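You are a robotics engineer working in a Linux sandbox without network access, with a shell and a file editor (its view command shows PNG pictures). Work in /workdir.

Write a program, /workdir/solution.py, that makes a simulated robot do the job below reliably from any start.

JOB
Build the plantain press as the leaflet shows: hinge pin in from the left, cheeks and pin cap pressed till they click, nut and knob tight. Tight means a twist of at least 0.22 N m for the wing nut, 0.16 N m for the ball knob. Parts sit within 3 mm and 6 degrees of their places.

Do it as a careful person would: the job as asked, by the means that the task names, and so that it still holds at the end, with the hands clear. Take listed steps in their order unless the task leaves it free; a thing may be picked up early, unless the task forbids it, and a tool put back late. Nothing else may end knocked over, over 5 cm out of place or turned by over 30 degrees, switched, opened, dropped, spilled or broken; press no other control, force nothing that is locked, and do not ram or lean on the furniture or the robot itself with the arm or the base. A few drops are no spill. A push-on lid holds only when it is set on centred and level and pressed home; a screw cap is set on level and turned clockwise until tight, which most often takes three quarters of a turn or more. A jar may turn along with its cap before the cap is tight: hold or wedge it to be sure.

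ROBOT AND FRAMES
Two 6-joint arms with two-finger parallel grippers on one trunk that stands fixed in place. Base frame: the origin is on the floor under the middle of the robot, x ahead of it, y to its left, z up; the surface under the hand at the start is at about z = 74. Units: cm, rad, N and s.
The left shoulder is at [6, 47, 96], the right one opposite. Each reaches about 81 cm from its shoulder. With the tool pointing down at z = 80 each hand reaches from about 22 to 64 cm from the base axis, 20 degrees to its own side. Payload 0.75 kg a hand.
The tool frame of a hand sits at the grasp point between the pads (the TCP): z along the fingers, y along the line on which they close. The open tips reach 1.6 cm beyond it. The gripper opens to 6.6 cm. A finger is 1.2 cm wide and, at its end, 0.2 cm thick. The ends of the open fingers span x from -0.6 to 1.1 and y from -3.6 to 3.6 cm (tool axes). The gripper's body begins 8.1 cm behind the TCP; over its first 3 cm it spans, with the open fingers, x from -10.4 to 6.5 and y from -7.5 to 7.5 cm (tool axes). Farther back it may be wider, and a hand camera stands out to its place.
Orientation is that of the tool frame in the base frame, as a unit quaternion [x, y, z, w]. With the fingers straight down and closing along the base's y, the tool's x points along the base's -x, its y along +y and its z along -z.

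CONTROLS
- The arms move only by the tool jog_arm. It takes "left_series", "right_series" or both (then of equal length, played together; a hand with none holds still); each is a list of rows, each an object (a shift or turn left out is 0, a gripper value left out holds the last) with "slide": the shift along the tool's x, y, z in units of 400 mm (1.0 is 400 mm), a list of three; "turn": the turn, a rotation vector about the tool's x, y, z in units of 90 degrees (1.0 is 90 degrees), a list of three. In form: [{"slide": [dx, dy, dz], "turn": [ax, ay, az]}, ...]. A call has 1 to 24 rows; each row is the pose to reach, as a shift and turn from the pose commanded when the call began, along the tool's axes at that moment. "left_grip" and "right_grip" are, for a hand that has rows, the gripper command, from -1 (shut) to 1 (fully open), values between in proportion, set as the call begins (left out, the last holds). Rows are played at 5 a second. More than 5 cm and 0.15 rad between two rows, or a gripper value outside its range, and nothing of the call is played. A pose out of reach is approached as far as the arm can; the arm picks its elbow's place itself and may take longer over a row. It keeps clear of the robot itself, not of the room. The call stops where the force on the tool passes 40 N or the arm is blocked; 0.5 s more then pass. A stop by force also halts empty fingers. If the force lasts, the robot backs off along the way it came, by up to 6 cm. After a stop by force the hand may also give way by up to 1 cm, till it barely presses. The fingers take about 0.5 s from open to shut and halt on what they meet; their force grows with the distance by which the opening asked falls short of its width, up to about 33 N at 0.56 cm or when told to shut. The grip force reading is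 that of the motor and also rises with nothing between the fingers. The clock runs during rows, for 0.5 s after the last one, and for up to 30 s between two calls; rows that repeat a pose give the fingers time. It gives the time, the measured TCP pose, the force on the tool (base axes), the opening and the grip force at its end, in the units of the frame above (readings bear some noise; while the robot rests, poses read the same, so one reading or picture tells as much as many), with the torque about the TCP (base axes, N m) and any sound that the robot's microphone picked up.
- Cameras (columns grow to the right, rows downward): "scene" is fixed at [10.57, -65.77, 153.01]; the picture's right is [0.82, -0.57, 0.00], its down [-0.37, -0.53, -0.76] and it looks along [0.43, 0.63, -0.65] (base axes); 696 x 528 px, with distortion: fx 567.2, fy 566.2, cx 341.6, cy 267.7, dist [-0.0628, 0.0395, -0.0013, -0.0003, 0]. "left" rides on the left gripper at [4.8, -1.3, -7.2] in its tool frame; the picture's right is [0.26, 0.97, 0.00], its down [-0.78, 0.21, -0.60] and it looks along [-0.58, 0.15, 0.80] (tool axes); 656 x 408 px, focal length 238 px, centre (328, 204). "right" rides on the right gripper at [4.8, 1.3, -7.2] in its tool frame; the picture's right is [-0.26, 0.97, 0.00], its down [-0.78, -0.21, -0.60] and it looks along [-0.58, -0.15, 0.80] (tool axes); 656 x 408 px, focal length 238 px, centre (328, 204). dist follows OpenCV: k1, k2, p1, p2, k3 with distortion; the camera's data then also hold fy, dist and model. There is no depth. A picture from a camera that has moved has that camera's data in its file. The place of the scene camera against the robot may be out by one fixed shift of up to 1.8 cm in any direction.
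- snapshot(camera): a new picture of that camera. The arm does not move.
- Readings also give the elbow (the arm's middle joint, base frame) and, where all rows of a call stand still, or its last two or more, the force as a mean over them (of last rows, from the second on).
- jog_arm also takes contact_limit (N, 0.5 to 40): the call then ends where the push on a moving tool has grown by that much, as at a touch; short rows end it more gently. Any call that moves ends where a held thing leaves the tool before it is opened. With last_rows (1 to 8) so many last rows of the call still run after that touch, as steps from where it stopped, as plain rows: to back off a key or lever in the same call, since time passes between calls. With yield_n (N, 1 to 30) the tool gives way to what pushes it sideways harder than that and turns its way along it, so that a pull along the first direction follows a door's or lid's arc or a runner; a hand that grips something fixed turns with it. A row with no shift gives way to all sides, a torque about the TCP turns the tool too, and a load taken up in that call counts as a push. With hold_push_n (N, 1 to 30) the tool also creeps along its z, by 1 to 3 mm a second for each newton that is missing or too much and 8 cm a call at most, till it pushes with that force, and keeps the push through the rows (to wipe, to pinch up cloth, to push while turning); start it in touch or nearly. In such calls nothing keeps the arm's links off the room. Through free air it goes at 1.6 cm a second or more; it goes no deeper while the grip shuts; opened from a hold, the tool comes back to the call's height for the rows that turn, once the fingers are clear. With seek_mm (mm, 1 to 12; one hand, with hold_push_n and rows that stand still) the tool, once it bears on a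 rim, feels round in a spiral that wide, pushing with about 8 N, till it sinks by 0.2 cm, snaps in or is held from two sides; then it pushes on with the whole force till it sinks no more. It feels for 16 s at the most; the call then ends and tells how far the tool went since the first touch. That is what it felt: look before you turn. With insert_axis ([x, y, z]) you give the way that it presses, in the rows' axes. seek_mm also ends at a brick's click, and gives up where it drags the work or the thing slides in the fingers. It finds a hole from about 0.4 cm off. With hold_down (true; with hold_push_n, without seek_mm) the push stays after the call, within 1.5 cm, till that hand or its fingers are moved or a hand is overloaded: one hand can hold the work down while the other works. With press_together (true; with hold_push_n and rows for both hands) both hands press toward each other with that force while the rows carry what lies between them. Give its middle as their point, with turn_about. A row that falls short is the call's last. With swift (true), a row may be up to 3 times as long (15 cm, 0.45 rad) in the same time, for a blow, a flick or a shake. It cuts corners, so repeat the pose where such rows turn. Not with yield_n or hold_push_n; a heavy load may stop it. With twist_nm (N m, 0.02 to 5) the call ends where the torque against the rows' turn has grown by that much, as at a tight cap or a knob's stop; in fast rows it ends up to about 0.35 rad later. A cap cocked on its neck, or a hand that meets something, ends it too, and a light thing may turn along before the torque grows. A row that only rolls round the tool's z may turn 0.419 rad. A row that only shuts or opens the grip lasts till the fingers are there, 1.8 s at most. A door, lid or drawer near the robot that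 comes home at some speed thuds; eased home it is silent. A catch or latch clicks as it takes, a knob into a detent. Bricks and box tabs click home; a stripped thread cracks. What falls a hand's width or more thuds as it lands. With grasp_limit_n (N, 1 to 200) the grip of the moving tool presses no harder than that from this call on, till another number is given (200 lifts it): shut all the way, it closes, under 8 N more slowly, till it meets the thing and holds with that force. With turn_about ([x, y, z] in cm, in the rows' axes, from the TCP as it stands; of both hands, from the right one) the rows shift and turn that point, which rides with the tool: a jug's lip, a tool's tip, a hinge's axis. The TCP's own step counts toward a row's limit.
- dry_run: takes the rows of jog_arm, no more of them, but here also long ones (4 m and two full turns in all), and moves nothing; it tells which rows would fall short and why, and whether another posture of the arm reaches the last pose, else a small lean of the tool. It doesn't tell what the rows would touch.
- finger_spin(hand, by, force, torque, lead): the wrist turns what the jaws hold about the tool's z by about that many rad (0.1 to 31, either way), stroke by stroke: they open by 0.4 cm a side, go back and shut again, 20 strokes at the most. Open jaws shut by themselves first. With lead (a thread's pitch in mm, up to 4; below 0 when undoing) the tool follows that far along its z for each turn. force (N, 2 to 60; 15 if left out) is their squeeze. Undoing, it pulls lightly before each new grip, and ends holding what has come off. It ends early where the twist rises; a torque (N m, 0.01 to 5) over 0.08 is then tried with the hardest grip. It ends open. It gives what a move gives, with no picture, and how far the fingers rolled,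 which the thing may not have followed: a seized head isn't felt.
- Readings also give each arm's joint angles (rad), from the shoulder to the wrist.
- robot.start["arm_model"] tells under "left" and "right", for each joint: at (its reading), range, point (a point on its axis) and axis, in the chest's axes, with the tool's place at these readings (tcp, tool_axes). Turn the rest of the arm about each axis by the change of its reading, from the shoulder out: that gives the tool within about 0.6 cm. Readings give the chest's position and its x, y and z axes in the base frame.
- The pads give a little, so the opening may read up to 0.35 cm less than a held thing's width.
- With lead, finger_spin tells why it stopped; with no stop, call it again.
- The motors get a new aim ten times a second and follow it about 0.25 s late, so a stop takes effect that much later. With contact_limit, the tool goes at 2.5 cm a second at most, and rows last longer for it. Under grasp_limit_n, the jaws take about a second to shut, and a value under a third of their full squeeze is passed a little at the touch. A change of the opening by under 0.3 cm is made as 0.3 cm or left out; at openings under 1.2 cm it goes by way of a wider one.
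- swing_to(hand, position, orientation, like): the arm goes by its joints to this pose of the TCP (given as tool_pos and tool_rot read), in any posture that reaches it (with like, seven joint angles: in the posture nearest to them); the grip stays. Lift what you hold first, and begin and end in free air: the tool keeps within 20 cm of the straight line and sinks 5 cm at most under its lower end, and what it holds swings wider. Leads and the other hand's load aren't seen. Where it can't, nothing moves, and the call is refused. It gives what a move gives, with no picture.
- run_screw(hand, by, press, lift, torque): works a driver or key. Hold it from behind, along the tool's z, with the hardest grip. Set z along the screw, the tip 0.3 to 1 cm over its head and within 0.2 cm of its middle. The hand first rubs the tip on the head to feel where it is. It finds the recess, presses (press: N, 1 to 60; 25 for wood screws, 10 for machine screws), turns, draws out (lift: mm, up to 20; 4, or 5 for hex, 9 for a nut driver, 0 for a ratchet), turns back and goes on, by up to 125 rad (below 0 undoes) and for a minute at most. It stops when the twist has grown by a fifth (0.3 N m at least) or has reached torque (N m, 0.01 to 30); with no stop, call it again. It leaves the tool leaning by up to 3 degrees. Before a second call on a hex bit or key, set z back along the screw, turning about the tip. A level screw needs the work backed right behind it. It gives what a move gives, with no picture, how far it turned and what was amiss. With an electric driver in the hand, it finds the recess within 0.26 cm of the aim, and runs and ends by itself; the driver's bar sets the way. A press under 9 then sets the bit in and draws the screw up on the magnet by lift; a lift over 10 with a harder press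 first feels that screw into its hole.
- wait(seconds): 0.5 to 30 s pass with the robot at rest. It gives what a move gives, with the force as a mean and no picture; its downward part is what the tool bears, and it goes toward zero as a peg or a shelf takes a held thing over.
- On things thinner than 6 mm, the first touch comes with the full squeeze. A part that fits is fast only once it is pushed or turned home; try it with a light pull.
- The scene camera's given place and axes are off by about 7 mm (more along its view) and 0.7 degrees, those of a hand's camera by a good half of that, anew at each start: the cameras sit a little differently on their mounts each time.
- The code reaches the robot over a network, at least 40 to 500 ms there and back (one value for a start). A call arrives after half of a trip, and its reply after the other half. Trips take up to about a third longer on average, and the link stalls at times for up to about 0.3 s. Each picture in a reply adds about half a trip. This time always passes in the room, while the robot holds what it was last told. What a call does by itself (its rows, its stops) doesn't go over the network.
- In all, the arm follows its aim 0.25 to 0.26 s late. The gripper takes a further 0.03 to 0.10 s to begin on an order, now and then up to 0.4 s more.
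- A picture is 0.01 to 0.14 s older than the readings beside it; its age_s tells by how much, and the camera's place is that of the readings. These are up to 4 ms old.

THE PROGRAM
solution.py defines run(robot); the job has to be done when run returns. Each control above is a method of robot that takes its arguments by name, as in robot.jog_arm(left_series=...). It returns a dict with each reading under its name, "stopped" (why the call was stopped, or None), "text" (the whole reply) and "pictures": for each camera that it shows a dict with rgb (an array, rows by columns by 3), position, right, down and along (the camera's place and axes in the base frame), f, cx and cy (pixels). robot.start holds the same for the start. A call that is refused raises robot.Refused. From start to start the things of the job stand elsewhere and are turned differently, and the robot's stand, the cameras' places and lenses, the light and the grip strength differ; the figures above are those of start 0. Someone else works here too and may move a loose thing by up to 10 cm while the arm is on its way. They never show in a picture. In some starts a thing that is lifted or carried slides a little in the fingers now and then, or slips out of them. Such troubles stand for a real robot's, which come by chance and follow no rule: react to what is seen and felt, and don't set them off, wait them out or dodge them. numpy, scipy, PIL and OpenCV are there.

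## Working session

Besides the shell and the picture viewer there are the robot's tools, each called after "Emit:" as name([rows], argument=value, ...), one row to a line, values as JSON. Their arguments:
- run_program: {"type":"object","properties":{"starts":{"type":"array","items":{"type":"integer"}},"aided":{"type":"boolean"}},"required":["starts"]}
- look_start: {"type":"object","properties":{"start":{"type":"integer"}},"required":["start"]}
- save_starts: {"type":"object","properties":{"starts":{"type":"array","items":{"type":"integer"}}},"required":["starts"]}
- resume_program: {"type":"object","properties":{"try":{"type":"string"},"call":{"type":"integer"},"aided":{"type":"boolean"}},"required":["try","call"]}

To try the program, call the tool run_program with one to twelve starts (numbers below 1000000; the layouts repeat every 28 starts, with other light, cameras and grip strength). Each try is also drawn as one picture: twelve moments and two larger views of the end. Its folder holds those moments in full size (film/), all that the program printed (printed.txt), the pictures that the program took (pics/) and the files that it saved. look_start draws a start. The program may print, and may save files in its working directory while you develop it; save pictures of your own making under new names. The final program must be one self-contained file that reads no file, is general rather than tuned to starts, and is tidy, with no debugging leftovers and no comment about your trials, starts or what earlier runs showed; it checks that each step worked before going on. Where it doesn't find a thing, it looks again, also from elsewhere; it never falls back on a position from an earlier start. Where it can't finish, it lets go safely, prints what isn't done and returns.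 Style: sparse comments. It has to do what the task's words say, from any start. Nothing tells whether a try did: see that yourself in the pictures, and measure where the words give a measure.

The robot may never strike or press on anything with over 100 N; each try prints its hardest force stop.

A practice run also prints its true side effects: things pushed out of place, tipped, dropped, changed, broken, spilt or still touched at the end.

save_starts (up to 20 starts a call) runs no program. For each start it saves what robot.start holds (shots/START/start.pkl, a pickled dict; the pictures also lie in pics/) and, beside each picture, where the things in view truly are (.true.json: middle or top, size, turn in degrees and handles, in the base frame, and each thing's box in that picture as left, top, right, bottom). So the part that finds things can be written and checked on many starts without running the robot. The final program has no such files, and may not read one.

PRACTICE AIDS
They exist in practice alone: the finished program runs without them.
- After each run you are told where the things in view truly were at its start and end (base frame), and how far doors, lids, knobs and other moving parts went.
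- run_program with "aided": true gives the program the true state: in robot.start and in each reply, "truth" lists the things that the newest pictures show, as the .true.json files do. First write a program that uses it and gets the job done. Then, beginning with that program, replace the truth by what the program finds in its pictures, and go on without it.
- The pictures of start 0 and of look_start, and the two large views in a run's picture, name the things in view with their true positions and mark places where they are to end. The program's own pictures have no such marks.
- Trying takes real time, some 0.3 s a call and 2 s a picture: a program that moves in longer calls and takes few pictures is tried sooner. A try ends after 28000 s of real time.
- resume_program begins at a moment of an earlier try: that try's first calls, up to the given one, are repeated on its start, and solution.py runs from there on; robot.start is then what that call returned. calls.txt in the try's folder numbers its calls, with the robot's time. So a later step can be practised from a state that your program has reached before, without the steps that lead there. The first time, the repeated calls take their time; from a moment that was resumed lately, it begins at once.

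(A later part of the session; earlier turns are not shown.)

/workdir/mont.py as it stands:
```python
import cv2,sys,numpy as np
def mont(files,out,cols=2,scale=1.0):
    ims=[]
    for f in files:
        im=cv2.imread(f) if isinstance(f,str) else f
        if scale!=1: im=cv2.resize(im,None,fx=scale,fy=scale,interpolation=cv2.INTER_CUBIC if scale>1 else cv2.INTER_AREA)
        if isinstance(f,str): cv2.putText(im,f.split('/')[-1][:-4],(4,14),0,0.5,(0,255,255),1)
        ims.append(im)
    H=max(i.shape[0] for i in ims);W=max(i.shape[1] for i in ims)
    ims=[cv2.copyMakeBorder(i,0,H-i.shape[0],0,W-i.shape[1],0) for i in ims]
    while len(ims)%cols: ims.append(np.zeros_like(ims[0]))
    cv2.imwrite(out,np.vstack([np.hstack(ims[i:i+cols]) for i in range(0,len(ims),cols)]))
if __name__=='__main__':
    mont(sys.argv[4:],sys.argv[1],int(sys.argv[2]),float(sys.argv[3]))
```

```bash
cd /workdir && cat src/a_geom.py src/b_models.py src/c_vision.py
```

```text
"""Builds the plantain press with two arms, guided by the hand cameras.

Every thing is a set of convex solids whose edges are fitted to the pictures. Poses are 4 x 4 matrices, in cm.
"""
from collections import namedtuple

import cv2
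import numpy as np
from scipy.spatial import ConvexHull
from scipy.spatial.transform import Rotation

inv = np.linalg.inv
norm = np.linalg.norm


def shift(x=0.0, y=0.0, z=0.0):
    T = np.eye(4)
    T[:3, 3] = x, y, z
    return T


def twist(v):
    T = shift(*v[:3])
    T[:3, :3] = Rotation.from_rotvec(v[3:]).as_matrix()
    return T


def untwist(T):
    return np.r_[T[:3, 3], Rotation.from_matrix(T[:3, :3]).as_rotvec()]


def turn(axis, degrees):
    return twist(np.r_[0, 0, 0, np.radians(degrees) * np.eye(3)['xyz'.index(axis)]])


def frame(x, y, z, origin):
    T = shift(*origin)
    T[:3, :3] = Rotation.from_matrix(np.stack([x, y, z], 1)).as_matrix()
    return T


def flat(x, y, yaw):
    return shift(x, y, TABLE) @ turn('z', yaw)


def between(A, B, s):
    return A @ twist(s * untwist(inv(A) @ B))


def spreads(lengths, degrees):
    return np.diag(np.r_[np.broadcast_to(lengths, 3), np.radians(np.broadcast_to(degrees, 3))] ** 2)


def moved_spread(spread, T):
    """The covariance of a frame's pose, for a second frame T that is fixed in it."""
    back = T[:3, :3].T
    A = np.block([[back, back @ np.cross(np.eye(3), T[:3, 3]).T], [np.zeros((3, 3)), back]])
    return A @ spread @ A.T


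def carry(T, points):
    return np.asarray(points, float) @ T[:3, :3].T + T[:3, 3]


def heading(T):
    return np.degrees(np.arctan2(T[1, 0] - T[0, 1], T[0, 0] + T[1, 1]))


def angle(T):
    return np.degrees(norm(untwist(T)[3:]))


class Shape:
    """Convex solids, each with its planes, its edges and a colour."""

    def __init__(self, solids=()):
        self.solids = list(solids)

    def __add__(self, other):
        return Shape(self.solids + other.solids)

    def at(self, T):
        back = inv(T)
        return Shape((planes @ back, carry(T, ends), sides, colour) for planes, ends, sides, colour in self.solids)

    def corners(self):
        return np.concatenate([ends.reshape(-1, 3) for _, ends, _, _ in self.solids])


def solid(points, colour):
    hull = ConvexHull(points)
    _, first, face = np.unique(hull.equations.round(4) + 0.0, axis=0, return_index=True, return_inverse=True)
    ends, sides = [], []
    for i, corners in enumerate(hull.simplices):
        for k, j in enumerate(hull.neighbors[i]):
            if j > i and face[i] != face[j]:
                ends.append(hull.points[np.delete(corners, k)])
                sides.append((face[i], face[j]))
    return Shape([(hull.equations[first], np.array(ends), np.array(sides), colour)])


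def box(x, y, z, colour):
    x, y = [(-v / 2, v / 2) if np.isscalar(v) else v for v in (x, y)]
    return solid([(a, b, c) for a in x for b in y for c in z], colour)


def lathe(profile, colour, sides=28):
    a = np.arange(sides) * 2 * np.pi / sides
    grow = 2 / (1 + np.cos(np.pi / sides))
    return solid([(grow * r * np.cos(t), grow * r * np.sin(t), z) for r, z in profile for t in a], colour)


def rod(diameter, z, colour):
    return lathe([(diameter / 2, z[0]), (diameter / 2, z[1])], colour, 28 if diameter > 1.5 else 16)


def ball(diameter, z, colour):
    a = np.linspace(-1.45, 1.45, 13)
    return lathe(zip(diameter / 2 * np.cos(a), z + diameter / 2 * np.sin(a)), colour, 24)


TABLE = 74.0
TRUNK_FRONT = 19.0
ALONG_Y = turn('x', -90)


def finger(side):
    blade = [(x, y, 1.524) for x in (0.825, -0.15) for y in (0, 0.213)]
    blade += [(1.8, 0.55, -3.94), (-2.72, 0.712, -5.556), (1.824, 2.4, -3.447), (-2, 3, -5.8)]
    knuckle = [(1.756 + 0.974 * np.cos(a), y - 0.097 * np.sin(a), -5.223 + 0.974 * np.sin(a) + 0.099 * y)
               for y in (0.75, 2.637) for a in np.arange(32) * np.pi / 16]
    root = [(x, y, z) for x, z in ((2.4, -5.9), (2.4, -7.0), (-2.4, -5.9), (-2.4, -8.0)) for y in (0.9, 2.7)]
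    return [solid(np.multiply(points, [1, side, 1]), 'finger') for points in (blade, knuckle, root)]


FINGERS = finger(-1), finger(1)


def fingers(width, pieces=(0, 1, 2)):
    return sum((FINGERS[k][i].at(shift(0, (k - 0.5) * width)) for k in (0, 1) for i in pieces), Shape())


def wing(side):
    outline = ((0.8, 0.35), (1.55, 0.6), (1.97, 1.45), (1.98, 1.95), (1.6, 2.05), (1.17, 1.8), (0.8, 1.35))
    return solid([(x, side * y, z) for y, z in outline for x in (-0.18, 0.18)], 'steel')


CHEEK = (box(4.35, 1.36, (1.5, 8.03), 'green') + box(2.95, 1.0, (0, 1.5), 'green')
         + rod(0.92, (-0.69, 0.69), 'slot').at(shift(z=6.1) @ ALONG_Y))
PLINTH = solid([(a * (12 - inset), b * (5.98 - inset), z) for a in (-1, 1) for b in (-1, 1)
                for inset, z in ((0, 0.17), (0, 2.33), (0.1, 2.4))], 'green')
RACK = box(5.2, 2.5, (1.0, 2.9), 'oak')
SHAPES = {
    'base': (PLINTH + rod(4.58, (2.4, 2.41), 'slot').at(shift(1.0))
             + rod(1.28, (2.4, 2.41), 'slot').at(shift(-5.5))
             + box(3.05, 1.07, (2.4, 2.41), 'slot').at(shift(8.5, 2.6))
             + box(3.05, 1.07, (2.4, 2.41), 'slot').at(shift(8.5, -2.6))),
    'press board': (box(25, 24, (0.1, 1.05), 'oak') + RACK.at(shift(7.5, 8.5)) + RACK.at(shift(7.5, 2.5))
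                    + rod(2.2, (1.0, 2.7), 'oak').at(shift(-8, 6))),
    'lever board': box(25, 24, (0.1, 1.05), 'oak'),
    'right cheek': CHEEK,
    'left cheek': CHEEK,
    'cup': rod(5.82, (0.6, 2.59), 'white') + rod(4.4, (0, 0.6), 'white') + rod(4.95, (2.59, 2.6), 'hollow'),
    'stop': lathe(((1.09, 1.3), (1.09, 4.55), (0.95, 4.7)), 'black') + rod(1.2, (0, 1.3), 'black'),
    'punch': (rod(4.42, (1.45, 3.0), 'beech') + rod(3.4, (0, 1.45), 'beech') + box(1.2, 1.2, (3.0, 4.75), 'steel')
              + rod(0.78, (4.75, 7.25), 'steel')),
    'lever': (box((-13.58, 9.27), 3.62, (0, 2.19), 'beech') + box(1.33, 1.33, (2.19, 2.2), 'bore')
              + rod(0.92, (-1.82, 1.82), 'bore').at(shift(7.5, 0, 1.1) @ ALONG_Y)
              + rod(0.76, (2.19, 3.8), 'steel').at(shift(-11.8))),
    'pin': (lathe(((0.28, -7.95), (0.4, -7.65), (0.4, 0)), 'steel', 16) + rod(1.78, (0.03, 1.18), 'steel')).at(ALONG_Y),
    'cap': lathe(((0.79, -1.8), (0.985, -1.6), (0.985, -0.02)), 'red').at(ALONG_Y),
    'washer': rod(2.71, (0, 0.49), 'brass') + rod(1.02, (0.49, 0.5), 'bore'),
    'nut': rod(1.73, (0, 1.19), 'steel') + rod(0.9, (1.19, 1.2), 'bore') + wing(-1) + wing(1),
    'knob': ball(3.72, 3.15, 'black') + rod(2.42, (0.06, 1.9), 'black'),
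}
HOLDERS = ['base', 'press board', 'lever board']

# Part: its board, its place on that board, its place on the base.
PARTS = {
    'right cheek': ('press board', (7.5, 2.5, 1.4), (8.5, -2.6, 0.9)),
    'left cheek': ('press board', (7.5, 8.5, 1.4), (8.5, 2.6, 0.9)),
    'cup': ('press board', (7.5, -6, 1.3), (1, 0, 1.8)),
    'stop': ('press board', (-8, 6, 1.4), (-5.5, 0, 1.1)),
    'punch': ('press board', (-7, -6, 1.2), (1, 0, 2.9)),
    'lever': ('lever board', (1.8, -7.5, 2.2), (1, 0, 5.9)),
    'pin': ('press board', (-0.58, 6.27, 2.8), (8.5, 3.3, 7.0)),
    'cap': ('lever board', (-8, 8.4, 2.2), (8.5, -3.6, 7.0)),
    'washer': ('lever board', (-8, 1, 2.12), (1, 0, 8.1)),
    'nut': ('lever board', (0, 6, 1.2), (1, 0, 8.6)),
    'knob': ('lever board', (7.5, 4.5, 1.2), (-10.8, 0, 8.1)),
}
# Part: the part that it goes onto, and where on that one.
HOSTS = {'cap': ('pin', (0, -6.9, 0)), 'washer': ('punch', (0, 0, 5.2)), 'nut': ('punch', (0, 0, 5.7)),
         'knob': ('lever', (-11.8, 0, 2.2))}


# Colours: log(red / green), log(blue / green) and log brightness against the table's, with their spreads.
COLOURS = {
    'table': ((0.0, 0.0, -0.25), (0.11, 0.16, 0.6)),
    'green': ((-0.6, -0.42, -0.9), (0.27, 0.24, 0.7)),
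    'slot': ((-0.35, -0.35, -1.7), (0.3, 0.3, 0.6)),
    'oak': ((0.3, -0.62, -0.3), (0.12, 0.2, 0.7)),
    'beech': ((0.25, -0.38, -0.1), (0.12, 0.2, 0.6)),
    'bore': ((0.35, -0.45, -1.0), (0.2, 0.3, 0.6)),
    'white': ((0.02, -0.04, 0.15), (0.1, 0.15, 0.35)),
    'hollow': ((0.08, -0.12, -0.7), (0.16, 0.25, 0.8)),
    'steel': ((0.02, -0.06, -0.15), (0.14, 0.25, 0.6)),
    'black': ((0.02, 0.0, -1.6), (0.18, 0.22, 0.42)),
    'red': ((1.1, -0.05, -0.6), (0.35, 0.2, 0.7)),
    'brass': ((0.22, -1.0, -0.3), (0.13, 0.25, 0.7)),
}
COLOURS['finger'] = COLOURS['black']
NAMES = list(COLOURS)
MEANS, SPREADS = np.array(list(COLOURS.values())).transpose(1, 0, 2)
TABLE_ID, FINGER_ID = NAMES.index('table'), NAMES.index('finger')


def tones(rgb):
    c = np.log(rgb + 8.0)
    return np.stack([c[..., 0] - c[..., 1], c[..., 2] - c[..., 1], np.log(rgb.mean(-1) + 8.0)], -1)


def table_tone(rgb):
    t = tones(cv2.blur(rgb, (5, 5))[::4, ::4].astype(np.float32)).reshape(-1, 3)
    t = t[(abs(t[:, 0] - 0.05) < 0.22) & (abs(t[:, 1] + 0.08) < 0.26) & (t[:, 2] > 4.2)]
    return np.median(t, 0) if len(t) > 200 else None


class View:
    """One picture. Shapes are given to it in the camera's frame."""

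    def __init__(self, picture, grey):
        self.rgb = picture['rgb']
        self.image = cv2.GaussianBlur(self.rgb.astype(np.float32), (0, 0), 0.6)
        self.f = picture['f']
        self.centre = np.array([picture['cx'], picture['cy']]) - 0.5
        self.size = np.array(self.rgb.shape[1::-1])
        self.pose = frame(*[picture[k] for k in ('right', 'down', 'along', 'position')])
        self.grey = grey

    def pixels(self, points):
        return self.f * points[..., :2] / np.maximum(points[..., 2:], 1e-3) + self.centre

    def rays(self, uv):
        return np.concatenate([(uv - self.centre) / self.f, np.ones_like(uv[..., :1])], -1)

    def inside(self, uv, margin=2):
        return ((uv > margin) & (uv < self.size - 1 - margin)).all(-1)

    def sample(self, uv):
        return cv2.remap(self.image, uv.astype(np.float32), None, cv2.INTER_LINEAR, borderMode=cv2.BORDER_REPLICATE)

    def likeness(self, rgb, colour):
        d = (tones(rgb) - self.grey - MEANS[colour]) / SPREADS[colour]
        return 1 / (1 + ((d ** 2).sum(-1) / 5) ** 3)

    def cast(self, shape, uv):
        """Depth, solid and colour that the model shows at these pixels."""
        rays = self.rays(uv)
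        depth, owner = np.full(len(uv), np.inf), np.full(len(uv), -1)
        for i, (planes, ends, _, _) in enumerate(shape.solids):
            points, pick = ends.reshape(-1, 3), np.arange(len(uv))
            if points[:, 2].min() > 0.1:
                seen = self.pixels(points)
                pick = pick[((uv >= seen.min(0)) & (uv <= seen.max(0))).all(1)]
            slope = rays[pick] @ planes[:, :3].T + 1e-12
            t = -planes[:, 3] / slope
            near, far = np.where(slope < 0, t, 0).max(1), np.where(slope > 0, t, np.inf).min(1)
            hit = (near < far) & (near > 0) & (near < depth[pick])
            depth[pick[hit]], owner[pick[hit]] = near[hit], i
        return depth, owner, np.array([NAMES.index(s[3]) for s in shape.solids] + [TABLE_ID])[owner]

    def edges(self, shape, others, step):
        """Points on the shape's visible edges, their normals in the picture and the colours on either side."""
        lines, owners = [], []
        for i, (planes, ends, sides, _) in enumerate(shape.solids):
            front = (planes[:, 3] > 0)[sides]
            sharp = (planes[sides[:, 0], :3] * planes[sides[:, 1], :3]).sum(1) < 0.6
            lines.append(ends[(front[:, 0] != front[:, 1]) | (front[:, 0] & sharp)])
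            owners.append(np.full(len(lines[-1]), i))
        lines, owners = np.concatenate(lines), np.concatenate(owners)
        keep = lines[:, :, 2].max(1) > 1.6
        a, b, owners = lines[keep, 0], lines[keep, 1], owners[keep]
        for p, q in ((a, b), (b, a)):
            cut = p[:, 2] < 1.5
            p[cut] += (q - p)[cut] * ((1.5 - p[cut, 2]) / (q - p)[cut, 2])[:, None]
        along = self.pixels(b) - self.pixels(a)
        length = norm(along, axis=1) + 1e-9
        marks = np.arange(step / 2, length.sum(), step)
        line = np.searchsorted(np.cumsum(length), marks)
        s = 1 - (np.cumsum(length)[line] - marks) / length[line]
        s = s * a[line, 2] / (s * a[line, 2] + (1 - s) * b[line, 2])
        points = a[line] + s[:, None] * (b - a)[line]
        keep = self.inside(self.pixels(points), 4)
        points, line = points[keep], line[keep]
        normal = (along / length[:, None])[line] @ [[0, 1], [-1, 0]]
        uv, whole = self.pixels(points), shape + others
        depth, owner, colour = [v.reshape(2, -1) for v in self.cast(whole, np.r_[uv - normal, uv + normal])]
        own = owner == owners[line]
        hidden = self.cast(whole, uv)[0] < points[:, 2] - 0.06
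        keep = own.any(0) & ~hidden & ~(~own & (depth < points[:, 2] - 0.6)).any(0)
        if shape.solids[0][3] != 'finger':
            keep &= (self.cast(others, np.r_[uv - 3 * normal, uv + 3 * normal])[2] != FINGER_ID).reshape(2, -1).all(0)
        keep &= (colour != FINGER_ID).any(0)
        return points[keep], normal[keep], colour[:, keep]

    def profile(self, uv, normal, colour, reach):
        """How well each place along each normal looks like the edge that is expected there."""
        t = np.arange(-reach - 3, reach + 3.1, 0.5)
        line = uv[:, None] + t[:, None] * normal[:, None]
        side = (normal @ [[0, 1.2], [-1.2, 0]])[:, None]
        rgb = (self.sample(line) + self.sample(line + side) + self.sample(line - side)) / 3
        before, after = rgb[:, 2:-10], rgb[:, 10:-2]
        slope = norm(rgb[:, 2:] - rgb[:, :-2], axis=-1)
        low, mid, high = slope[:, 4:-6], slope[:, 5:-5], slope[:, 6:-4]
        place = t[6:-6] + 0.25 * np.clip((high - low) / (2 * mid - low - high + 1e-6), -1, 1)
        contrast = norm(np.log((after + 12) / (before + 12)), axis=-1)
        score = ((mid >= low) & (mid > high)) * contrast ** 3 / (contrast ** 3 + 0.2 ** 3)
        first, second = colour[0][:, None], colour[1][:, None]
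        beyond = [np.maximum(self.likeness(c, k), 0.25 * (k == TABLE_ID)) for c, k in ((before, first), (after, second))]
        expected = ((MEANS[second] - MEANS[first]) * (tones(after) - tones(before)) * [3, 3, 1]).sum(-1)
        score *= beyond[0] * beyond[1] * np.where(first == second, 0.4, np.where(expected > 0, 1, 0.2))
        return place, score * self.inside(line[:, 6:-6])

    def fit(self, shape, prior, spread, others, reach, start=None, step=4):
        """Moves the shape's pose until its edges match. spread is the covariance of the prior, in the shape's
        own axes. Returns the pose, the share of the edges that were found and the covariance."""
        pose, weight = prior if start is None else start, inv(spread)
        for wide, narrow in ((reach, max(reach / 5, 1.5)), (max(reach / 3, 3), 1.2), (2.5, 0.7)):
            points, normal, colour = self.edges(shape.at(pose), others, step)
            if len(points) < 8:
                return prior, 0.0, spread
            place, score = self.profile(self.pixels(points), normal, colour, int(1.3 * wide) + 1)
            pull = self.f / points[:, 2:] * np.c_[normal, -(normal * points[:, :2]).sum(1) / points[:, 2]]
            pull = pull @ pose[:3, :3]
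            jacobian = np.c_[pull, np.cross(carry(inv(pose), points), pull)]
            offset, move = untwist(inv(prior) @ pose), np.zeros(6)
            for sigma in np.geomspace(wide / 1.5, narrow, 10):
                w = score * np.exp(-0.5 * ((place - (jacobian @ move)[:, None]) / sigma) ** 2)
                total = w.sum(1) + 1e-9
                trust = total / (total + 0.15) / max(0.5 * sigma, 1.0) ** 2 * step / 8
                info = jacobian.T @ (jacobian * trust[:, None]) + weight
                move = np.linalg.solve(info, jacobian.T @ (trust * (w * place).sum(1) / total) - weight @ offset)
            pose = pose @ twist(move)
        plain = colour[0] != colour[1]
        return pose, (total[plain] > 0.1).sum() / max(plain.sum(), 8), inv(info)

    def candidates(self, camera, shape, others, yaws, count):
        """Likely places of a thing that lies on the table, from a plan view of its first solid's colour."""
        cell, corner = 0.4, np.array([15.0, -45.0])
        body = Shape(shape.solids[:1]).corners()
        plan = corner + cell * np.stack(np.meshgrid(np.arange(190), np.arange(270), indexing='ij'), -1)
        points = carry(inv(camera), np.dstack([plan, np.full(plan.shape[:2], TABLE + 0.75 * body[:, 2].max())]))
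        uv = self.pixels(points)
        seen = self.inside(uv) & (points[..., 2] > 3)
        seen[seen] = self.cast(others, uv[seen])[2] != FINGER_ID
        match = self.likeness(self.sample(uv), NAMES.index(shape.solids[0][3]))
        match = np.where(seen, 2 * match - 1, 0).astype(np.float32)
        half, found = int(norm(body[:, :2], axis=1).max() / cell) + 6, []
        for yaw in yaws:
            outline = cv2.convexHull((carry(turn('z', yaw), body)[:, 1::-1] / cell + half).round().astype(np.int32))
            inner = cv2.fillConvexPoly(np.zeros((2 * half + 1,) * 2, np.float32), outline, 1)
            rim = cv2.dilate(inner, np.ones((7, 7))) - inner
            score = cv2.filter2D(match, -1, inner / inner.sum() - 0.5 * rim / rim.sum(), borderType=cv2.BORDER_CONSTANT)
            peaks = (score == cv2.dilate(score, np.ones((half, half)))) & (score > 0.3)
            found += [(s, *xy, yaw) for s, xy in zip(score[peaks], plan[peaks])]
        best = []
        for _, x, y, yaw in sorted(found, reverse=True):
            if len(best) < count and all(np.hypot(x - a, y - b) > half * cell / 2 for a, b, _ in best):
                best.append((x, y, yaw))
        return best
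```

```bash
cd /workdir && cat src/e_scene.py src/f_plan.py; cat show.py st.py; ls runs | tail -20
```

```text
class Scene:
    """Where things are. A Kalman filter holds both arms' offsets and the places of the base and the boards."""

    def __init__(self, robot):
        self.robot = robot
        self.left, self.right = Arm(robot, 'left'), Arm(robot, 'right')
        self.state = np.zeros(18 + 3 * len(HOLDERS))
        self.left.fix, self.right.fix = self.state[:9], self.state[9:18]
        arm = np.r_[np.radians([1.2, 0.7, 0.7, 3.5, 2.5, 2.5]), 0.4, 0.4, 0.3]
        self.doubt = np.diag(np.r_[arm, arm, np.ones(3 * len(HOLDERS))] ** 2)
        self.found, self.home = set(), set()
        self.sits = {part: (board, shift(*place)) for part, (board, place, _) in PARTS.items()}

    def other(self, arm):
        return self.left if arm is self.right else self.right

    def slots(self, holder):
        return 18 + 3 * HOLDERS.index(holder) + np.arange(3)

    def pose(self, holder):
        return flat(*self.state[self.slots(holder)])

    def unsure(self, holder, length, degrees):
        i = self.slots(holder)
        self.doubt[i, i] += np.array([length, length, degrees]) ** 2

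    def load(self, holder):
        return [part for part, (on, _) in self.sits.items() if on == holder]

    def shape(self, holder, without=()):
        parts = [SHAPES[part].at(self.sits[part][1]) for part in self.load(holder) if part not in without]
        return sum(parts, Shape() if holder in without else SHAPES[holder])

    def snap(self, arm):
        picture = self.robot.snapshot(camera=arm.side)['pictures'][arm.side]
        return View(picture, arm.grey)

    def things(self, without=()):
        return sum((self.shape(h, without).at(self.pose(h)) for h in self.found), Shape())

    def surroundings(self, arm, without=()):
        """What the hand's camera should see, in its own frame."""
        near, other = fingers(arm.width), self.other(arm)
        if norm((other.pose - arm.pose)[:3, 3]) < 25:
            near += fingers(other.width).at(inv(arm.pose) @ other.pose)
        if arm.held and arm.held not in without:
            near += SHAPES[arm.held].at(arm.in_hand)
        return near.at(inv(arm.mount)) + self.things(without).at(inv(arm.pose @ arm.mount))

    def calibrate(self, arm):
        """Finds the camera's place on the hand from the outline of the fingers."""
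        given, fits = inv(arm.mount), []
        for opening in (2.5, 4.5, 3.5, 5.5, 3.0, 4.0):
            arm.grip(opening)
            view = self.snap(arm)
            view.grey = arm.grey = table_tone(view.rgb)
            blades, knuckles, roots = (fingers(arm.width, (piece,)) for piece in range(3))
            tries = []
            for depth in np.arange(-1.5, 1.6, 0.5):
                pose = view.fit(blades, given @ shift(z=depth), spreads((0.5, 0.5, 0.05), 0.2), Shape(), 32)[0]
                tries.append(view.fit(blades + knuckles, given, spreads(0.6, 0.3), roots.at(pose), 16, pose))
            pose = max(tries, key=lambda t: t[1])[0]
            pose, share, _ = view.fit(blades + knuckles, given, spreads(0.6, 0.3), roots.at(pose), 6, pose)
            note('calibrate', share, dg(inv(given) @ pose))
            for other in fits:
                if share > 0.9 - 0.05 * len(fits) and norm(untwist(inv(other) @ pose)[:3]) < 0.08:
                    arm.mount = inv(between(other, pose, 0.5))
                    return
            fits.append(pose)
        raise Trouble(f'the {arm.side} camera does not show its fingers clearly')

    def match(self, arm, view, holder, place, extra, reach, loose=()):
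        """Fits a holder that is expected at place. Returns the share of its edges found, its pose in the
        camera's frame and a function that enters the result in the filter."""
        slots = np.r_[np.arange(9) + 9 * (arm is self.right), self.slots(holder)]

        def predict(v):
            return inv(arm.true_pose(arm.q, v[:9]) @ twist(v[12:]) @ arm.mount) @ flat(*v[9:12])

        values = np.r_[arm.fix, place, np.zeros(6)]
        prior = predict(values)
        slopes = np.stack([untwist(inv(prior) @ predict(values + 1e-4 * e)) / 1e-4 for e in np.eye(18)], 1)
        H = np.zeros((6, len(self.state)))
        H[:, slots] = slopes[:, :12]
        doubt = self.doubt.copy()
        doubt[slots[9:], slots[9:]] += np.array([extra[0], extra[0], extra[1]]) ** 2
        spread = H @ doubt @ H.T + slopes[:, 12:] @ spreads(0.08, 0.3) @ slopes[:, 12:].T
        others = self.surroundings(arm, [thing for thing in [holder] + self.load(holder) if thing not in loose])
        pose, share, left = view.fit(self.shape(holder, loose), prior, spread, others, reach)

        def accept():
            gain = doubt @ H.T @ inv(spread)
            self.state[slots[9:]] = place
            self.state += gain @ untwist(inv(prior) @ pose)
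            self.doubt = doubt - gain @ (spread - left) @ gain.T
            self.found.add(holder)
            return arm.pose @ arm.mount @ pose

        return share, pose, accept

    def search(self, arm, view, holder):
        shape, tries = self.shape(holder), []
        yaws, turns = (range(-90, 90, 4), (0,)) if holder == 'base' else (range(-45, 45, 4), (0, 90, 180, 270))
        for x, y, yaw in view.candidates(arm.pose @ arm.mount, shape, fingers(arm.width).at(inv(arm.mount)), yaws, 3):
            for more in turns:
                share, _, accept = self.match(arm, view, holder, (x, y, yaw + more), (3, 6), 16)
                tries.append((share - 0.02 * (more > 0), accept))
        share, accept = max(tries, key=lambda t: t[0], default=(0, None))
        note('search', holder, share)
        return accept if share > 0.65 else None

    def look(self, arm, holder, view=None, loose=()):
        """The holder's pose as this hand sees it now, or None. Loose parts on it don't count."""
        view, doubtful = view or self.snap(arm), None
        if holder in self.found:
            for extra, reach in (((0.1, 0.4), 10), ((1.0, 4), 30)):
                share, _, accept = self.match(arm, view, holder, self.state[self.slots(holder)].copy(), extra, reach, loose)
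                note('look', holder, share)
                if share > 0.6:
                    return accept()
                if share > 0.4 and not doubtful:
                    doubtful = accept
        accept = self.search(arm, view, holder) or doubtful
        return accept and accept()

    def sight(self, arm, view, part, prior, spread, reach=8):
        """Fits one part near the pose prior. Returns its pose and the share of its edges found."""
        camera = arm.pose @ arm.mount
        pose, share, _ = view.fit(SHAPES[part], inv(camera) @ prior, spread, self.surroundings(arm, [part]), reach, step=2)
        return camera @ pose, share


PINCH = np.array([0.33, 0.0, 1.2])
FINGERTIP = np.array([0.34, 0.0, 1.52])
FRONT_CORNER = np.array([-0.6, 0.0, 1.6])
DOWNWARD = np.array([0.0, 0.0, -1.0])
REACH = 59.3
SAFE_HEIGHT = TABLE + 19


def outline(shape, count=5):
    ends = np.concatenate([s[1] for s in shape.solids])
    return np.concatenate([ends[:, 0] + s * (ends[:, 1] - ends[:, 0]) for s in np.linspace(0, 1, count)])


def gripper(arm, width):
    """Points on the outside of the hand, in the tool's frame."""
    body = box((-3, 3), 15, (-11, -8.1), 'black') + box((-10.4, 3), 5, (-18, -8.6), 'black')
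    camera = box(3.2, 3.2, (-2.8, 0.1), 'black').at(arm.mount)
    return np.r_[outline(fingers(width, (0,)), 8), outline(fingers(width, (2,)) + camera, 3), outline(body)]


def distance(points, shape):
    """Roughly how far the points stay from the shape, 3 cm at most."""
    return min([(points @ s[0][:, :3].T + s[0][:, 3]).max(1).min() for s in shape.solids] + [3.0])


def pulled_in(arm, goal):
    toward = (arm.points[1] - carry(goal, [0, 0, -20])) * [1, 1, 0]
    while arm.stretch(goal) > REACH - 0.5:
        goal = shift(*0.3 * toward / norm(toward)) @ goal
    return goal


def within_reach(arm, poses):
    return next((T for T in poses if arm.stretch(shift(z=2) @ T) < REACH - 0.7), poses[-1])


def raised(arm, pose):
    return pulled_in(arm, shift(z=max(SAFE_HEIGHT - pose[2, 3], 0)) @ pose)


def strain(arm, goal, points, obstacles):
    """How awkward it is to come down to this pose and to leave it upward."""
    stretch = max(arm.stretch(goal), arm.stretch(shift(z=3.5) @ goal))
    if stretch > REACH:
        return 100 + stretch
    points = carry(goal, points)
    room = min(distance(np.r_[points, points + [0, 0, 2], points + [0, 0, 5]], obstacles),
               points[:, 2].min() - TABLE + 0.5)
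    outward = goal[:2, 3] - arm.points[1, :2]
    aside = np.degrees(abs(np.angle(complex(*-goal[:2, 0]) / complex(*outward))))
    return (0.25 * max(stretch - 55, 0) ** 2 + 6 * max(1.2 - room, 0) ** 2 + 30 * max(0.2 - room, 0)
            + (aside / 70) ** 2 + max(aside - 160, 0))


def grip_pose(point, yaw=0.0, tilt=0.0, roll=0.0):
    return shift(*point) @ turn('z', yaw) @ turn('x', roll) @ hand(0, 0, 0, 0, tilt) @ shift(*-PINCH)
exec(open('/workdir/dev.py').read())
def load(run):
    return pickle.load(open(glob.glob(f'/workdir/runs/{run}*/fits.pkl')[-1],'rb'))
def view(f):
    v=View(dict(rgb=cv2.imdecode(f['rgb'],1),f=237.6,cx=328.,cy=204.,right=[1,0,0],down=[0,1,0],along=[0,0,1],position=[0,0,0]),f['grey']);return v
if __name__=='__main__':
    F=load(sys.argv[1]);s=float(sys.argv[2]);crop=eval(sys.argv[3]);ims=[]
    for k in sys.argv[4:]:
        f=F[int(k)];v=view(f);last={}
        for t in f['fits']: last[len(t[0]),t[0][0][3]]=t
        im=overlay(v,[(Shape(t[0]).at(t[5]),Shape(t[3])) for t in last.values()],s,crop,.8)
        cv2.putText(im,f"{k} "+' '.join('%.2f'%t[6] for t in f['fits']),(3,14),0,.5,(0,0,255),1);ims.append(im)
    mont(ims,'/workdir/v/a.png',max(1,min(len(ims),int(1400//ims[0].shape[1]))))
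import re,sys,glob,numpy as np,collections
np.set_printoptions(precision=2,suppress=True,linewidth=170)
def vec(s): return np.array(s.split(),float)
out=collections.defaultdict(list)
for f in sorted(sum((glob.glob(f'/workdir/runs/{r}*/notes.txt') for r in sys.argv[1:]),[])):
    part=None;rows={}
    for l in open(f):
        t=l.split('] ',1)[1].strip()
        m=re.match(r'grip (\D+) (\d+)',t)
        if m: part=m[1];cur=dict(run=f.split('/')[-2],tilt=m[2],find=[],hold=[],probe=0,stir=0,down=None,w=None,after=None);out[part].append(cur);continue
        if not part: continue
        V=re.findall(r'\[([^\]]*)\]',t)
        if t.startswith('find '+part):
            sh=float(t[len('find '+part):].split()[0])
            if cur['w'] is None: cur['find']=(sh,vec(V[0]))
            elif cur['after'] is None: cur['after']=(sh,vec(V[0]))
        elif t.startswith('width'): cur['w']=t.split()[1]
        elif t.startswith('hold'): cur['hold'].append((float(t.split()[1]),vec(V[0])))
        elif t.startswith('probe'): cur['probe']+=1
        elif t.startswith('stir'): cur['stir']+=1
        elif t.startswith('down'): cur['down']=vec(V[0])
for p,rs in out.items():
    print(p)
    for c in rs:
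        h=c['hold']
        print(' ',c['run'][4:],'t'+c['tilt'],'w',c['w'],'F%.2f'%c['find'][0] if c['find'] else '',c['find'][1][:3] if c['find'] else '','H%.2f'%min(x[0] for x in h) if h else '',h[min(3,len(h)-1)][1][[0,2,4]] if h else '',f"p{c['probe']} s{c['stir']}",'A%.2f'%c['after'][0] if c['after'] else '',c['after'][1][:3] if c['after'] else '')
040_start0
041_start0
042_start0
043_start0
044_start0
045_start0
046_start0
047_start0
048_start1
048_start2
048_start3
048_start4
049_start10
049_start11
049_start12
049_start5
049_start6
049_start7
049_start8
049_start9
```

```bash
cd /workdir && for s in 11 12 5 6 9; do echo "=== $s"; awk '/grip pin/{p=1} /grip washer/{p=0} p' runs/049_start$s/notes.txt | grep -v ' look \| hold ' | cut -c1-200 | tail -32; done
```

```text
=== 11
[309 487s v97] over 2.7 [ 0.03  3.04 -0.    0.15  0.22  0.33]
[311 489s v98] probe [ 0.06  2.38  0.05  0.15 -0.14  0.46] [-6.   3.3 -0.6]
[313 493s v99] down [ 0.06  0.43 -0.05  0.27  0.03 -0.05] [-1.   0.5  0.8]
[316 496s v100] find pin 1.0 [-0.02  0.48 -0.02  0.14 29.82  0.08]
[316 496s v100] checkpoint pin
[316 496s v100] DONE pin
[326 511s v102] touch [-0.2  2.1 -1.5] [8.57 4.41 6.87]
[326 511s v102] checkpoint pin home
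[326 511s v102] DONE pin home
[326 511s v102] grip cap 20 1.09 2.45
[330 520s v103] find cap 0.99 [-0.05  0.04 -0.   -0.01 -0.   -0.11]
[332 522s v104] find cap 0.99 [-0.04  0.02 -0.01 -0.01  0.    0.04]
[335 527s v104] at grip [ 0.1   0.01  0.14  0.02  0.24 -0.33]
[336 528s v104] width 1.89
[338 532s v105] checkpoint got cap
[340 537s v106] find pin 0.0 [ 0.  0. -0.  0. -0. -0.]
[342 539s v107] find pin 0.78 [-0.01 -0.   -0.    0.   -0.   -0.27]
[348 547s v108] over 1.1 [ 0.04 -1.27 -0.04  0.28 -0.5   0.03]
[350 549s v109] probe [-0.1  -0.72 -0.23  0.11  0.21 -0.36] [-3.3 -5.3  1. ]
[352 552s v110] down [ 0.05 -0.41 -0.11  0.02 -0.04  0.21] [-1.5 -2.8  1.4]
[353 554s v110] squeeze 8 [8.85 5.17 6.36] [ 8.63 -4.45  6.78]
[354 557s v110] squeeze 12 [8.91 5.13 6.38] [ 8.61 -4.5   6.78]
[355 559s v110] squeeze 16 [8.63 5.18 6.32] [ 8.61 -4.45  6.75]
[356 561s v110] squeeze 20 [8.65 5.24 6.25] [ 8.74 -4.22  6.84]
[359 565s v111] find cap 0.86 [ -0.04  -0.18   0.02   0.61 -30.21  -0.3 ]
[359 565s v111] checkpoint cap
[359 565s v111] DONE cap
[366 576s v113] touch [ 5.1  4.3 -2.5] [ 8.32 -5.18  6.66]
[367 578s v113] squeeze 18 [8.89 5.06 6.46] [ 8.04 -5.71  6.01]
[368 581s v113] squeeze 22 [8.78 5.03 6.47] [ 7.24 -5.37  5.44]
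[369 582s v113]  ROBOT jog_arm ['stopped in row 6 (right hand): the arm was blocked (hand on something outside)']
[373 589s v113] FAIL File "solution.py", line 1322, in run try: main(Spy(robot)) File "solution.py", line 1331, in main step();checkpoint(S,name);note('DONE',name) File "solution.py", line 1166, in pr
=== 12
[306 551s v96] over 2.7 [ 0.05  3.07 -0.04 -0.38  0.41  0.36]
[308 554s v97] probe [ 0.08  2.33 -0.03  0.12 -0.13  0.05] [ 1.8 -0.2 -1. ]
[310 557s v98] down [ 0.03  0.44 -0.02  0.06  0.29  0.09] [0.7 0.6 0.1]
[313 561s v99] find pin 1.0 [-0.01  0.46 -0.05  0.22 10.24  0.25]
[313 561s v99] checkpoint pin
[313 561s v99] DONE pin
[322 576s v101] touch [-2.9  4.1  0.5] [8.43 4.44 6.84]
[322 576s v101] checkpoint pin home
[322 576s v101] DONE pin home
[322 576s v101] grip cap 20 1.24 1.99
[326 586s v102] find cap 0.97 [-0.04  0.01 -0.01  0.01 -0.01 -0.28]
[328 588s v103] find cap 0.99 [-0.03  0.01 -0.03  0.02 -0.   -0.1 ]
[330 592s v103] at grip [ 0.08  0.04  0.17 -0.08 -0.06 -0.06]
[331 594s v103] width 1.9
[333 598s v104] checkpoint got cap
[335 602s v105] find pin 0.0 [-0. -0.  0. -0. -0. -0.]
[337 605s v106] find pin 0.7 [-0.   -0.04 -0.    0.01 -0.   -0.02]
[341 612s v107] over 1.1 [-0.05 -1.29  0.01  0.16 -0.12  0.16]
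[343 614s v108] probe [ 0.13 -0.7  -0.02  0.21  0.09 -0.1 ] [-4.9 -5.5  0.2]
[345 616s v109] down [ 0.06 -0.33 -0.01 -0.2  -0.08 -0.09] [-5.8 -5.9 -0.4]
[346 619s v109] squeeze 8 [8.52 5.2  6.37] [ 8.57 -4.41  6.81]
[347 622s v109] squeeze 12 [8.59 5.2  6.39] [ 8.49 -4.5   6.78]
[348 624s v109] squeeze 16 [8.64 5.21 6.36] [ 8.5  -4.45  6.8 ]
[349 627s v109] squeeze 20 [8.58 5.22 6.41] [ 8.52 -4.23  6.83]
[352 630s v110] find cap 0.97 [ -0.04  -0.15   0.12   0.86 -10.19  -0.25]
[352 630s v110] checkpoint cap
[352 630s v110] DONE cap
[360 644s v112] touch [-1.8 -1.4  0. ] [ 7.95 -5.25  6.9 ]
[361 647s v112] squeeze 18 [8.7  5.09 6.56] [ 7.45 -5.64  6.29]
[362 650s v112] squeeze 22 [8.74 5.16 6.59] [ 7.5  -5.69  6.36]
[363 652s v112]  ROBOT jog_arm ['stopped in row 6 (left hand): the arm was blocked (hand on something outside)']
[367 659s v112] FAIL File "solution.py", line 1322, in run try: main(Spy(robot)) File "solution.py", line 1331, in main step();checkpoint(S,name);note('DONE',name) File "solution.py", line 1166, in pr
=== 5
[314 597s v96] probe [ 0.04  2.28  0.01  0.06 -0.13  0.04] [-8.1  5.9  0.1]
[316 600s v97] down [-0.05  0.32  0.   -0.02  0.01  0.16] [-8.3  4.7 -0.4]
[319 605s v98] find pin 0.97 [ 0.01  0.37 -0.02  0.05 19.98  0.14]
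[319 605s v98] checkpoint pin
[319 605s v98] DONE pin
[330 624s v100] touch [-2.   3.8  0.5] [8.35 4.45 6.76]
[330 624s v100] checkpoint pin home
[330 624s v100] DONE pin home
[330 624s v100] grip cap 20 1.33 2.15
[334 634s v101] find cap 0.99 [-0.03  0.02 -0.01  0.01 -0.01 -0.02]
[336 637s v102] find cap 1.0 [-0.03  0.03 -0.02  0.01 -0.01  0.11]
[338 641s v102] at grip [ 0.09  0.05  0.1  -0.16  0.25 -0.06]
[339 643s v102] width 1.92
[341 647s v103] checkpoint got cap
[343 652s v104] find pin 0.0 [ 0. -0. -0.  0. -0. -0.]
[345 655s v105] find pin 0.5 [-0.   -0.05 -0.    0.01  0.   -0.03]
[349 661s v106] over 1.1 [ 0.01 -1.27  0.    0.22  0.15 -0.22]
[351 664s v107] probe [-0.05 -0.67 -0.    0.24  0.36 -0.1 ] [-0.8 -3.   0.2]
[353 666s v108] down [ 0.06 -0.31 -0.04  0.1   0.17 -0.21] [0.8 0.3 0.1]
[354 669s v108] squeeze 8 [8.48 5.2  6.25] [ 8.57 -4.41  6.79]
[355 672s v108] squeeze 12 [8.56 5.22 6.24] [ 8.62 -4.39  6.79]
[356 674s v108] squeeze 16 [8.48 5.18 6.21] [ 8.54 -4.51  6.72]
[357 677s v108] squeeze 20 [8.53 5.17 6.23] [ 8.54 -4.49  6.76]
[360 681s v109] find cap 0.94 [ -0.06  -0.24   0.06   0.71 -20.34  -0.24]
[360 681s v109] checkpoint cap
[360 681s v109] DONE cap
[367 693s v111] touch [ 1.9 -0.9 -0.7] [ 8.12 -5.18  7.03]
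[368 696s v111] squeeze 18 [8.48 5.21 6.16] [ 8.26 -5.84  6.66]
[369 699s v111] DONE ROBOT jog_arm ['heard: snap']
[369 699s v111] squeeze 22 [8.61 5.08 6.32] [ 8.35 -5.84  6.59]
[371 704s v111] checkpoint cap pressed
[371 704s v111] DONE cap pressed
=== 6
[298 470s v92] over 6.4 [-0.03  6.73  0.03  0.64  0.59  0.18]
[300 473s v93] probe [ 0.09  5.85 -0.04  0.34  0.01 -0.01] [-2.6  1.2 -0.1]
[305 480s v94] over 2.7 [-0.01  3.08 -0.05 -0.09  0.2   0.64]
[307 483s v95] probe [ 0.01  2.33 -0.09  0.2   0.15  0.23] [-5.   3.2  0.5]
[309 486s v96] down [-0.    0.27 -0.07 -0.15  0.13  0.48] [-5.1  4.4 -1.3]
[312 489s v97] find pin 1.0 [ 0.04  0.3  -0.08 -0.   10.1   0.4 ]
[312 489s v97] checkpoint pin
[312 489s v97] DONE pin
[319 499s v99] touch [ 3.1  1.6 -0.6] [8.58 4.4  6.95]
[319 499s v99] checkpoint pin home
[319 499s v99] DONE pin home
[319 499s v99] grip cap 20 1.32 2.02
[323 509s v100] find cap 1.0 [-0.03  0.01 -0.01  0.01  0.   -0.03]
[325 511s v101] find cap 0.98 [-0.03  0.02 -0.02  0.01  0.   -0.03]
[326 513s v101] at grip [-0.02  0.07 -0.02  0.28  0.06  0.11]
[327 515s v101] width 1.9
[329 518s v102] checkpoint got cap
[331 522s v103] find pin 0.0 [ 0. -0. -0.  0.  0.  0.]
[333 524s v104] find pin 0.56 [ 0.   -0.03 -0.    0.01  0.    0.16]
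[337 530s v105] over 1.1 [ 0.07 -1.28  0.03  0.71  0.44 -0.41]
[339 532s v106] probe [-0.04 -0.65 -0.03 -0.1  -0.19  0.26] [-2.3 -3.4 -0.8]
[341 534s v107] down [-0.03 -0.34 -0.06 -0.09 -0.06 -0.13] [-2.  -2.5  0.7]
[342 536s v107] squeeze 8 [8.51 5.18 6.4 ] [ 8.49 -4.4   6.83]
[343 539s v107] squeeze 12 [8.52 5.18 6.44] [ 8.5  -4.39  6.84]
[344 541s v107] squeeze 16 [8.37 5.2  6.34] [ 8.49 -4.39  6.9 ]
[345 544s v107] DONE ROBOT jog_arm ['heard: snap']
[345 544s v107] squeeze 20 [8.83 5.2  6.62] [ 8.5  -4.26  6.86]
[348 547s v108] find cap 0.89 [ -0.02  -0.01   0.07   0.84 -10.42  -0.15]
[348 547s v108] checkpoint cap
[348 547s v108] DONE cap
[349 550s v108] checkpoint cap pressed
[349 550s v108] DONE cap pressed
=== 9
[300 544s v90] over 6.4 [ 0.07  6.65  0.02  0.11 -0.1   0.28]
[302 547s v91] probe [ 0.04  6.22 -0.05  0.16  0.29  0.46] [ 0.7  1.7 -0.3]
[309 559s v92] over 2.7 [ 0.03  3.02 -0.05 -0.43  0.36 -0.08]
[311 561s v93] probe [ 0.08  2.41 -0.09 -0.02  0.29 -0.09] [-3.2  2.9  1.2]
[313 565s v94] down [ 0.07  0.28 -0.07 -0.22  0.13  0.18] [ 3.1 -1.4  0.9]
[316 569s v95] find pin 0.97 [ 0.04  0.3  -0.07 -0.07 20.08  0.35]
[316 569s v95] checkpoint pin
[316 569s v95] DONE pin
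[324 583s v97] touch [ 2.5  1.9 -0.7] [8.62 4.44 6.95]
[324 583s v97] checkpoint pin home
[324 583s v97] DONE pin home
[324 583s v97] grip cap 20 0.82 2.14
[328 591s v98] find cap 1.0 [-0.05  0.03 -0.   -0.01 -0.   -0.14]
[330 594s v99] find cap 1.0 [-0.03  0.04 -0.01  0.    0.   -0.22]
[332 598s v99] at grip [ 0.06  0.05  0.05 -0.22  0.09  0.46]
[333 600s v99] width 1.92
[335 603s v100] checkpoint got cap
[337 609s v101] find pin 0.0 [ 0.  0.  0. -0.  0. -0.]
[339 611s v102] find pin 0.62 [ 0.01  0.    0.   -0.   -0.    0.27]
[342 617s v103] over 1.1 [-0.02 -1.32  0.02  0.66  0.11 -0.31]
[344 619s v104] probe [-0.09 -0.72 -0.03 -0.27  0.1  -0.08] [-2.9 -4.2 -0.2]
[346 621s v105] down [ 0.01 -0.4  -0.02 -0.12  0.09 -0.35] [-1.2 -1.8  0.5]
[347 624s v105] squeeze 8 [8.62 5.13 6.48] [ 8.53 -4.48  6.88]
[348 627s v105] squeeze 12 [8.66 5.14 6.47] [ 8.47 -4.45  6.83]
[349 629s v105] squeeze 16 [8.61 5.13 6.46] [ 8.47 -4.54  6.78]
[350 632s v105] DONE ROBOT jog_arm ['heard: snap']
[350 632s v105] squeeze 20 [8.61 5.02 6.51] [ 8.46 -4.29  6.86]
[353 636s v106] find cap 1.0 [ -0.04  -0.04   0.1    1.11 -20.35   0.16]
[353 636s v106] checkpoint cap
[353 636s v106] DONE cap
[354 639s v106] checkpoint cap pressed
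[354 639s v106] DONE cap pressed
```

```bash
cd /workdir && python3 show.py 049_start12 2 "(170,60,500,330)" 111 112 && cp v/a.png v/b.png && python3 show.py 049_start11 2 "(170,60,500,330)" 112 113 && cp v/a.png v/c.png; cat dev.py | head -40
```

```text
import glob,pickle,json,os,sys
for f in sorted(glob.glob('/workdir/src/[a-y]_*.py')): exec(compile(open(f).read(),f,'exec'))
from mont import mont
np.set_printoptions(precision=2,suppress=True,linewidth=170)
def overlay(v,items,s=2,crop=None,gamma=1.0):
    im=(255*(v.rgb[...,::-1]/255.)**gamma).astype(np.uint8)
    im=cv2.resize(im,None,fx=s,fy=s,interpolation=cv2.INTER_CUBIC)
    for k,(shape,others) in enumerate(items):
        P,n,c=v.edges(shape,others,5/s)
        for u in v.pixels(P): cv2.circle(im,(int((u[0]+.5)*s),int((u[1]+.5)*s)),1 if s>3 else 0,[(255,255,0),(255,0,255),(0,255,255)][k%3],-1)
    if crop is not None: im=im[max(0,int(crop[1]*s)):int(crop[3]*s),max(0,int(crop[0]*s)):int(crop[2]*s)]
    return im
def tool_pose(r,h):
    T=shift(*r[h+'_tool_pos']);T[:3,:3]=Rotation.from_quat(r[h+'_tool_rot']).as_matrix();return T
def true_pose(t): return shift(t['centre'][0],t['centre'][1],74)@turn('z',t['yaw']+90)
```

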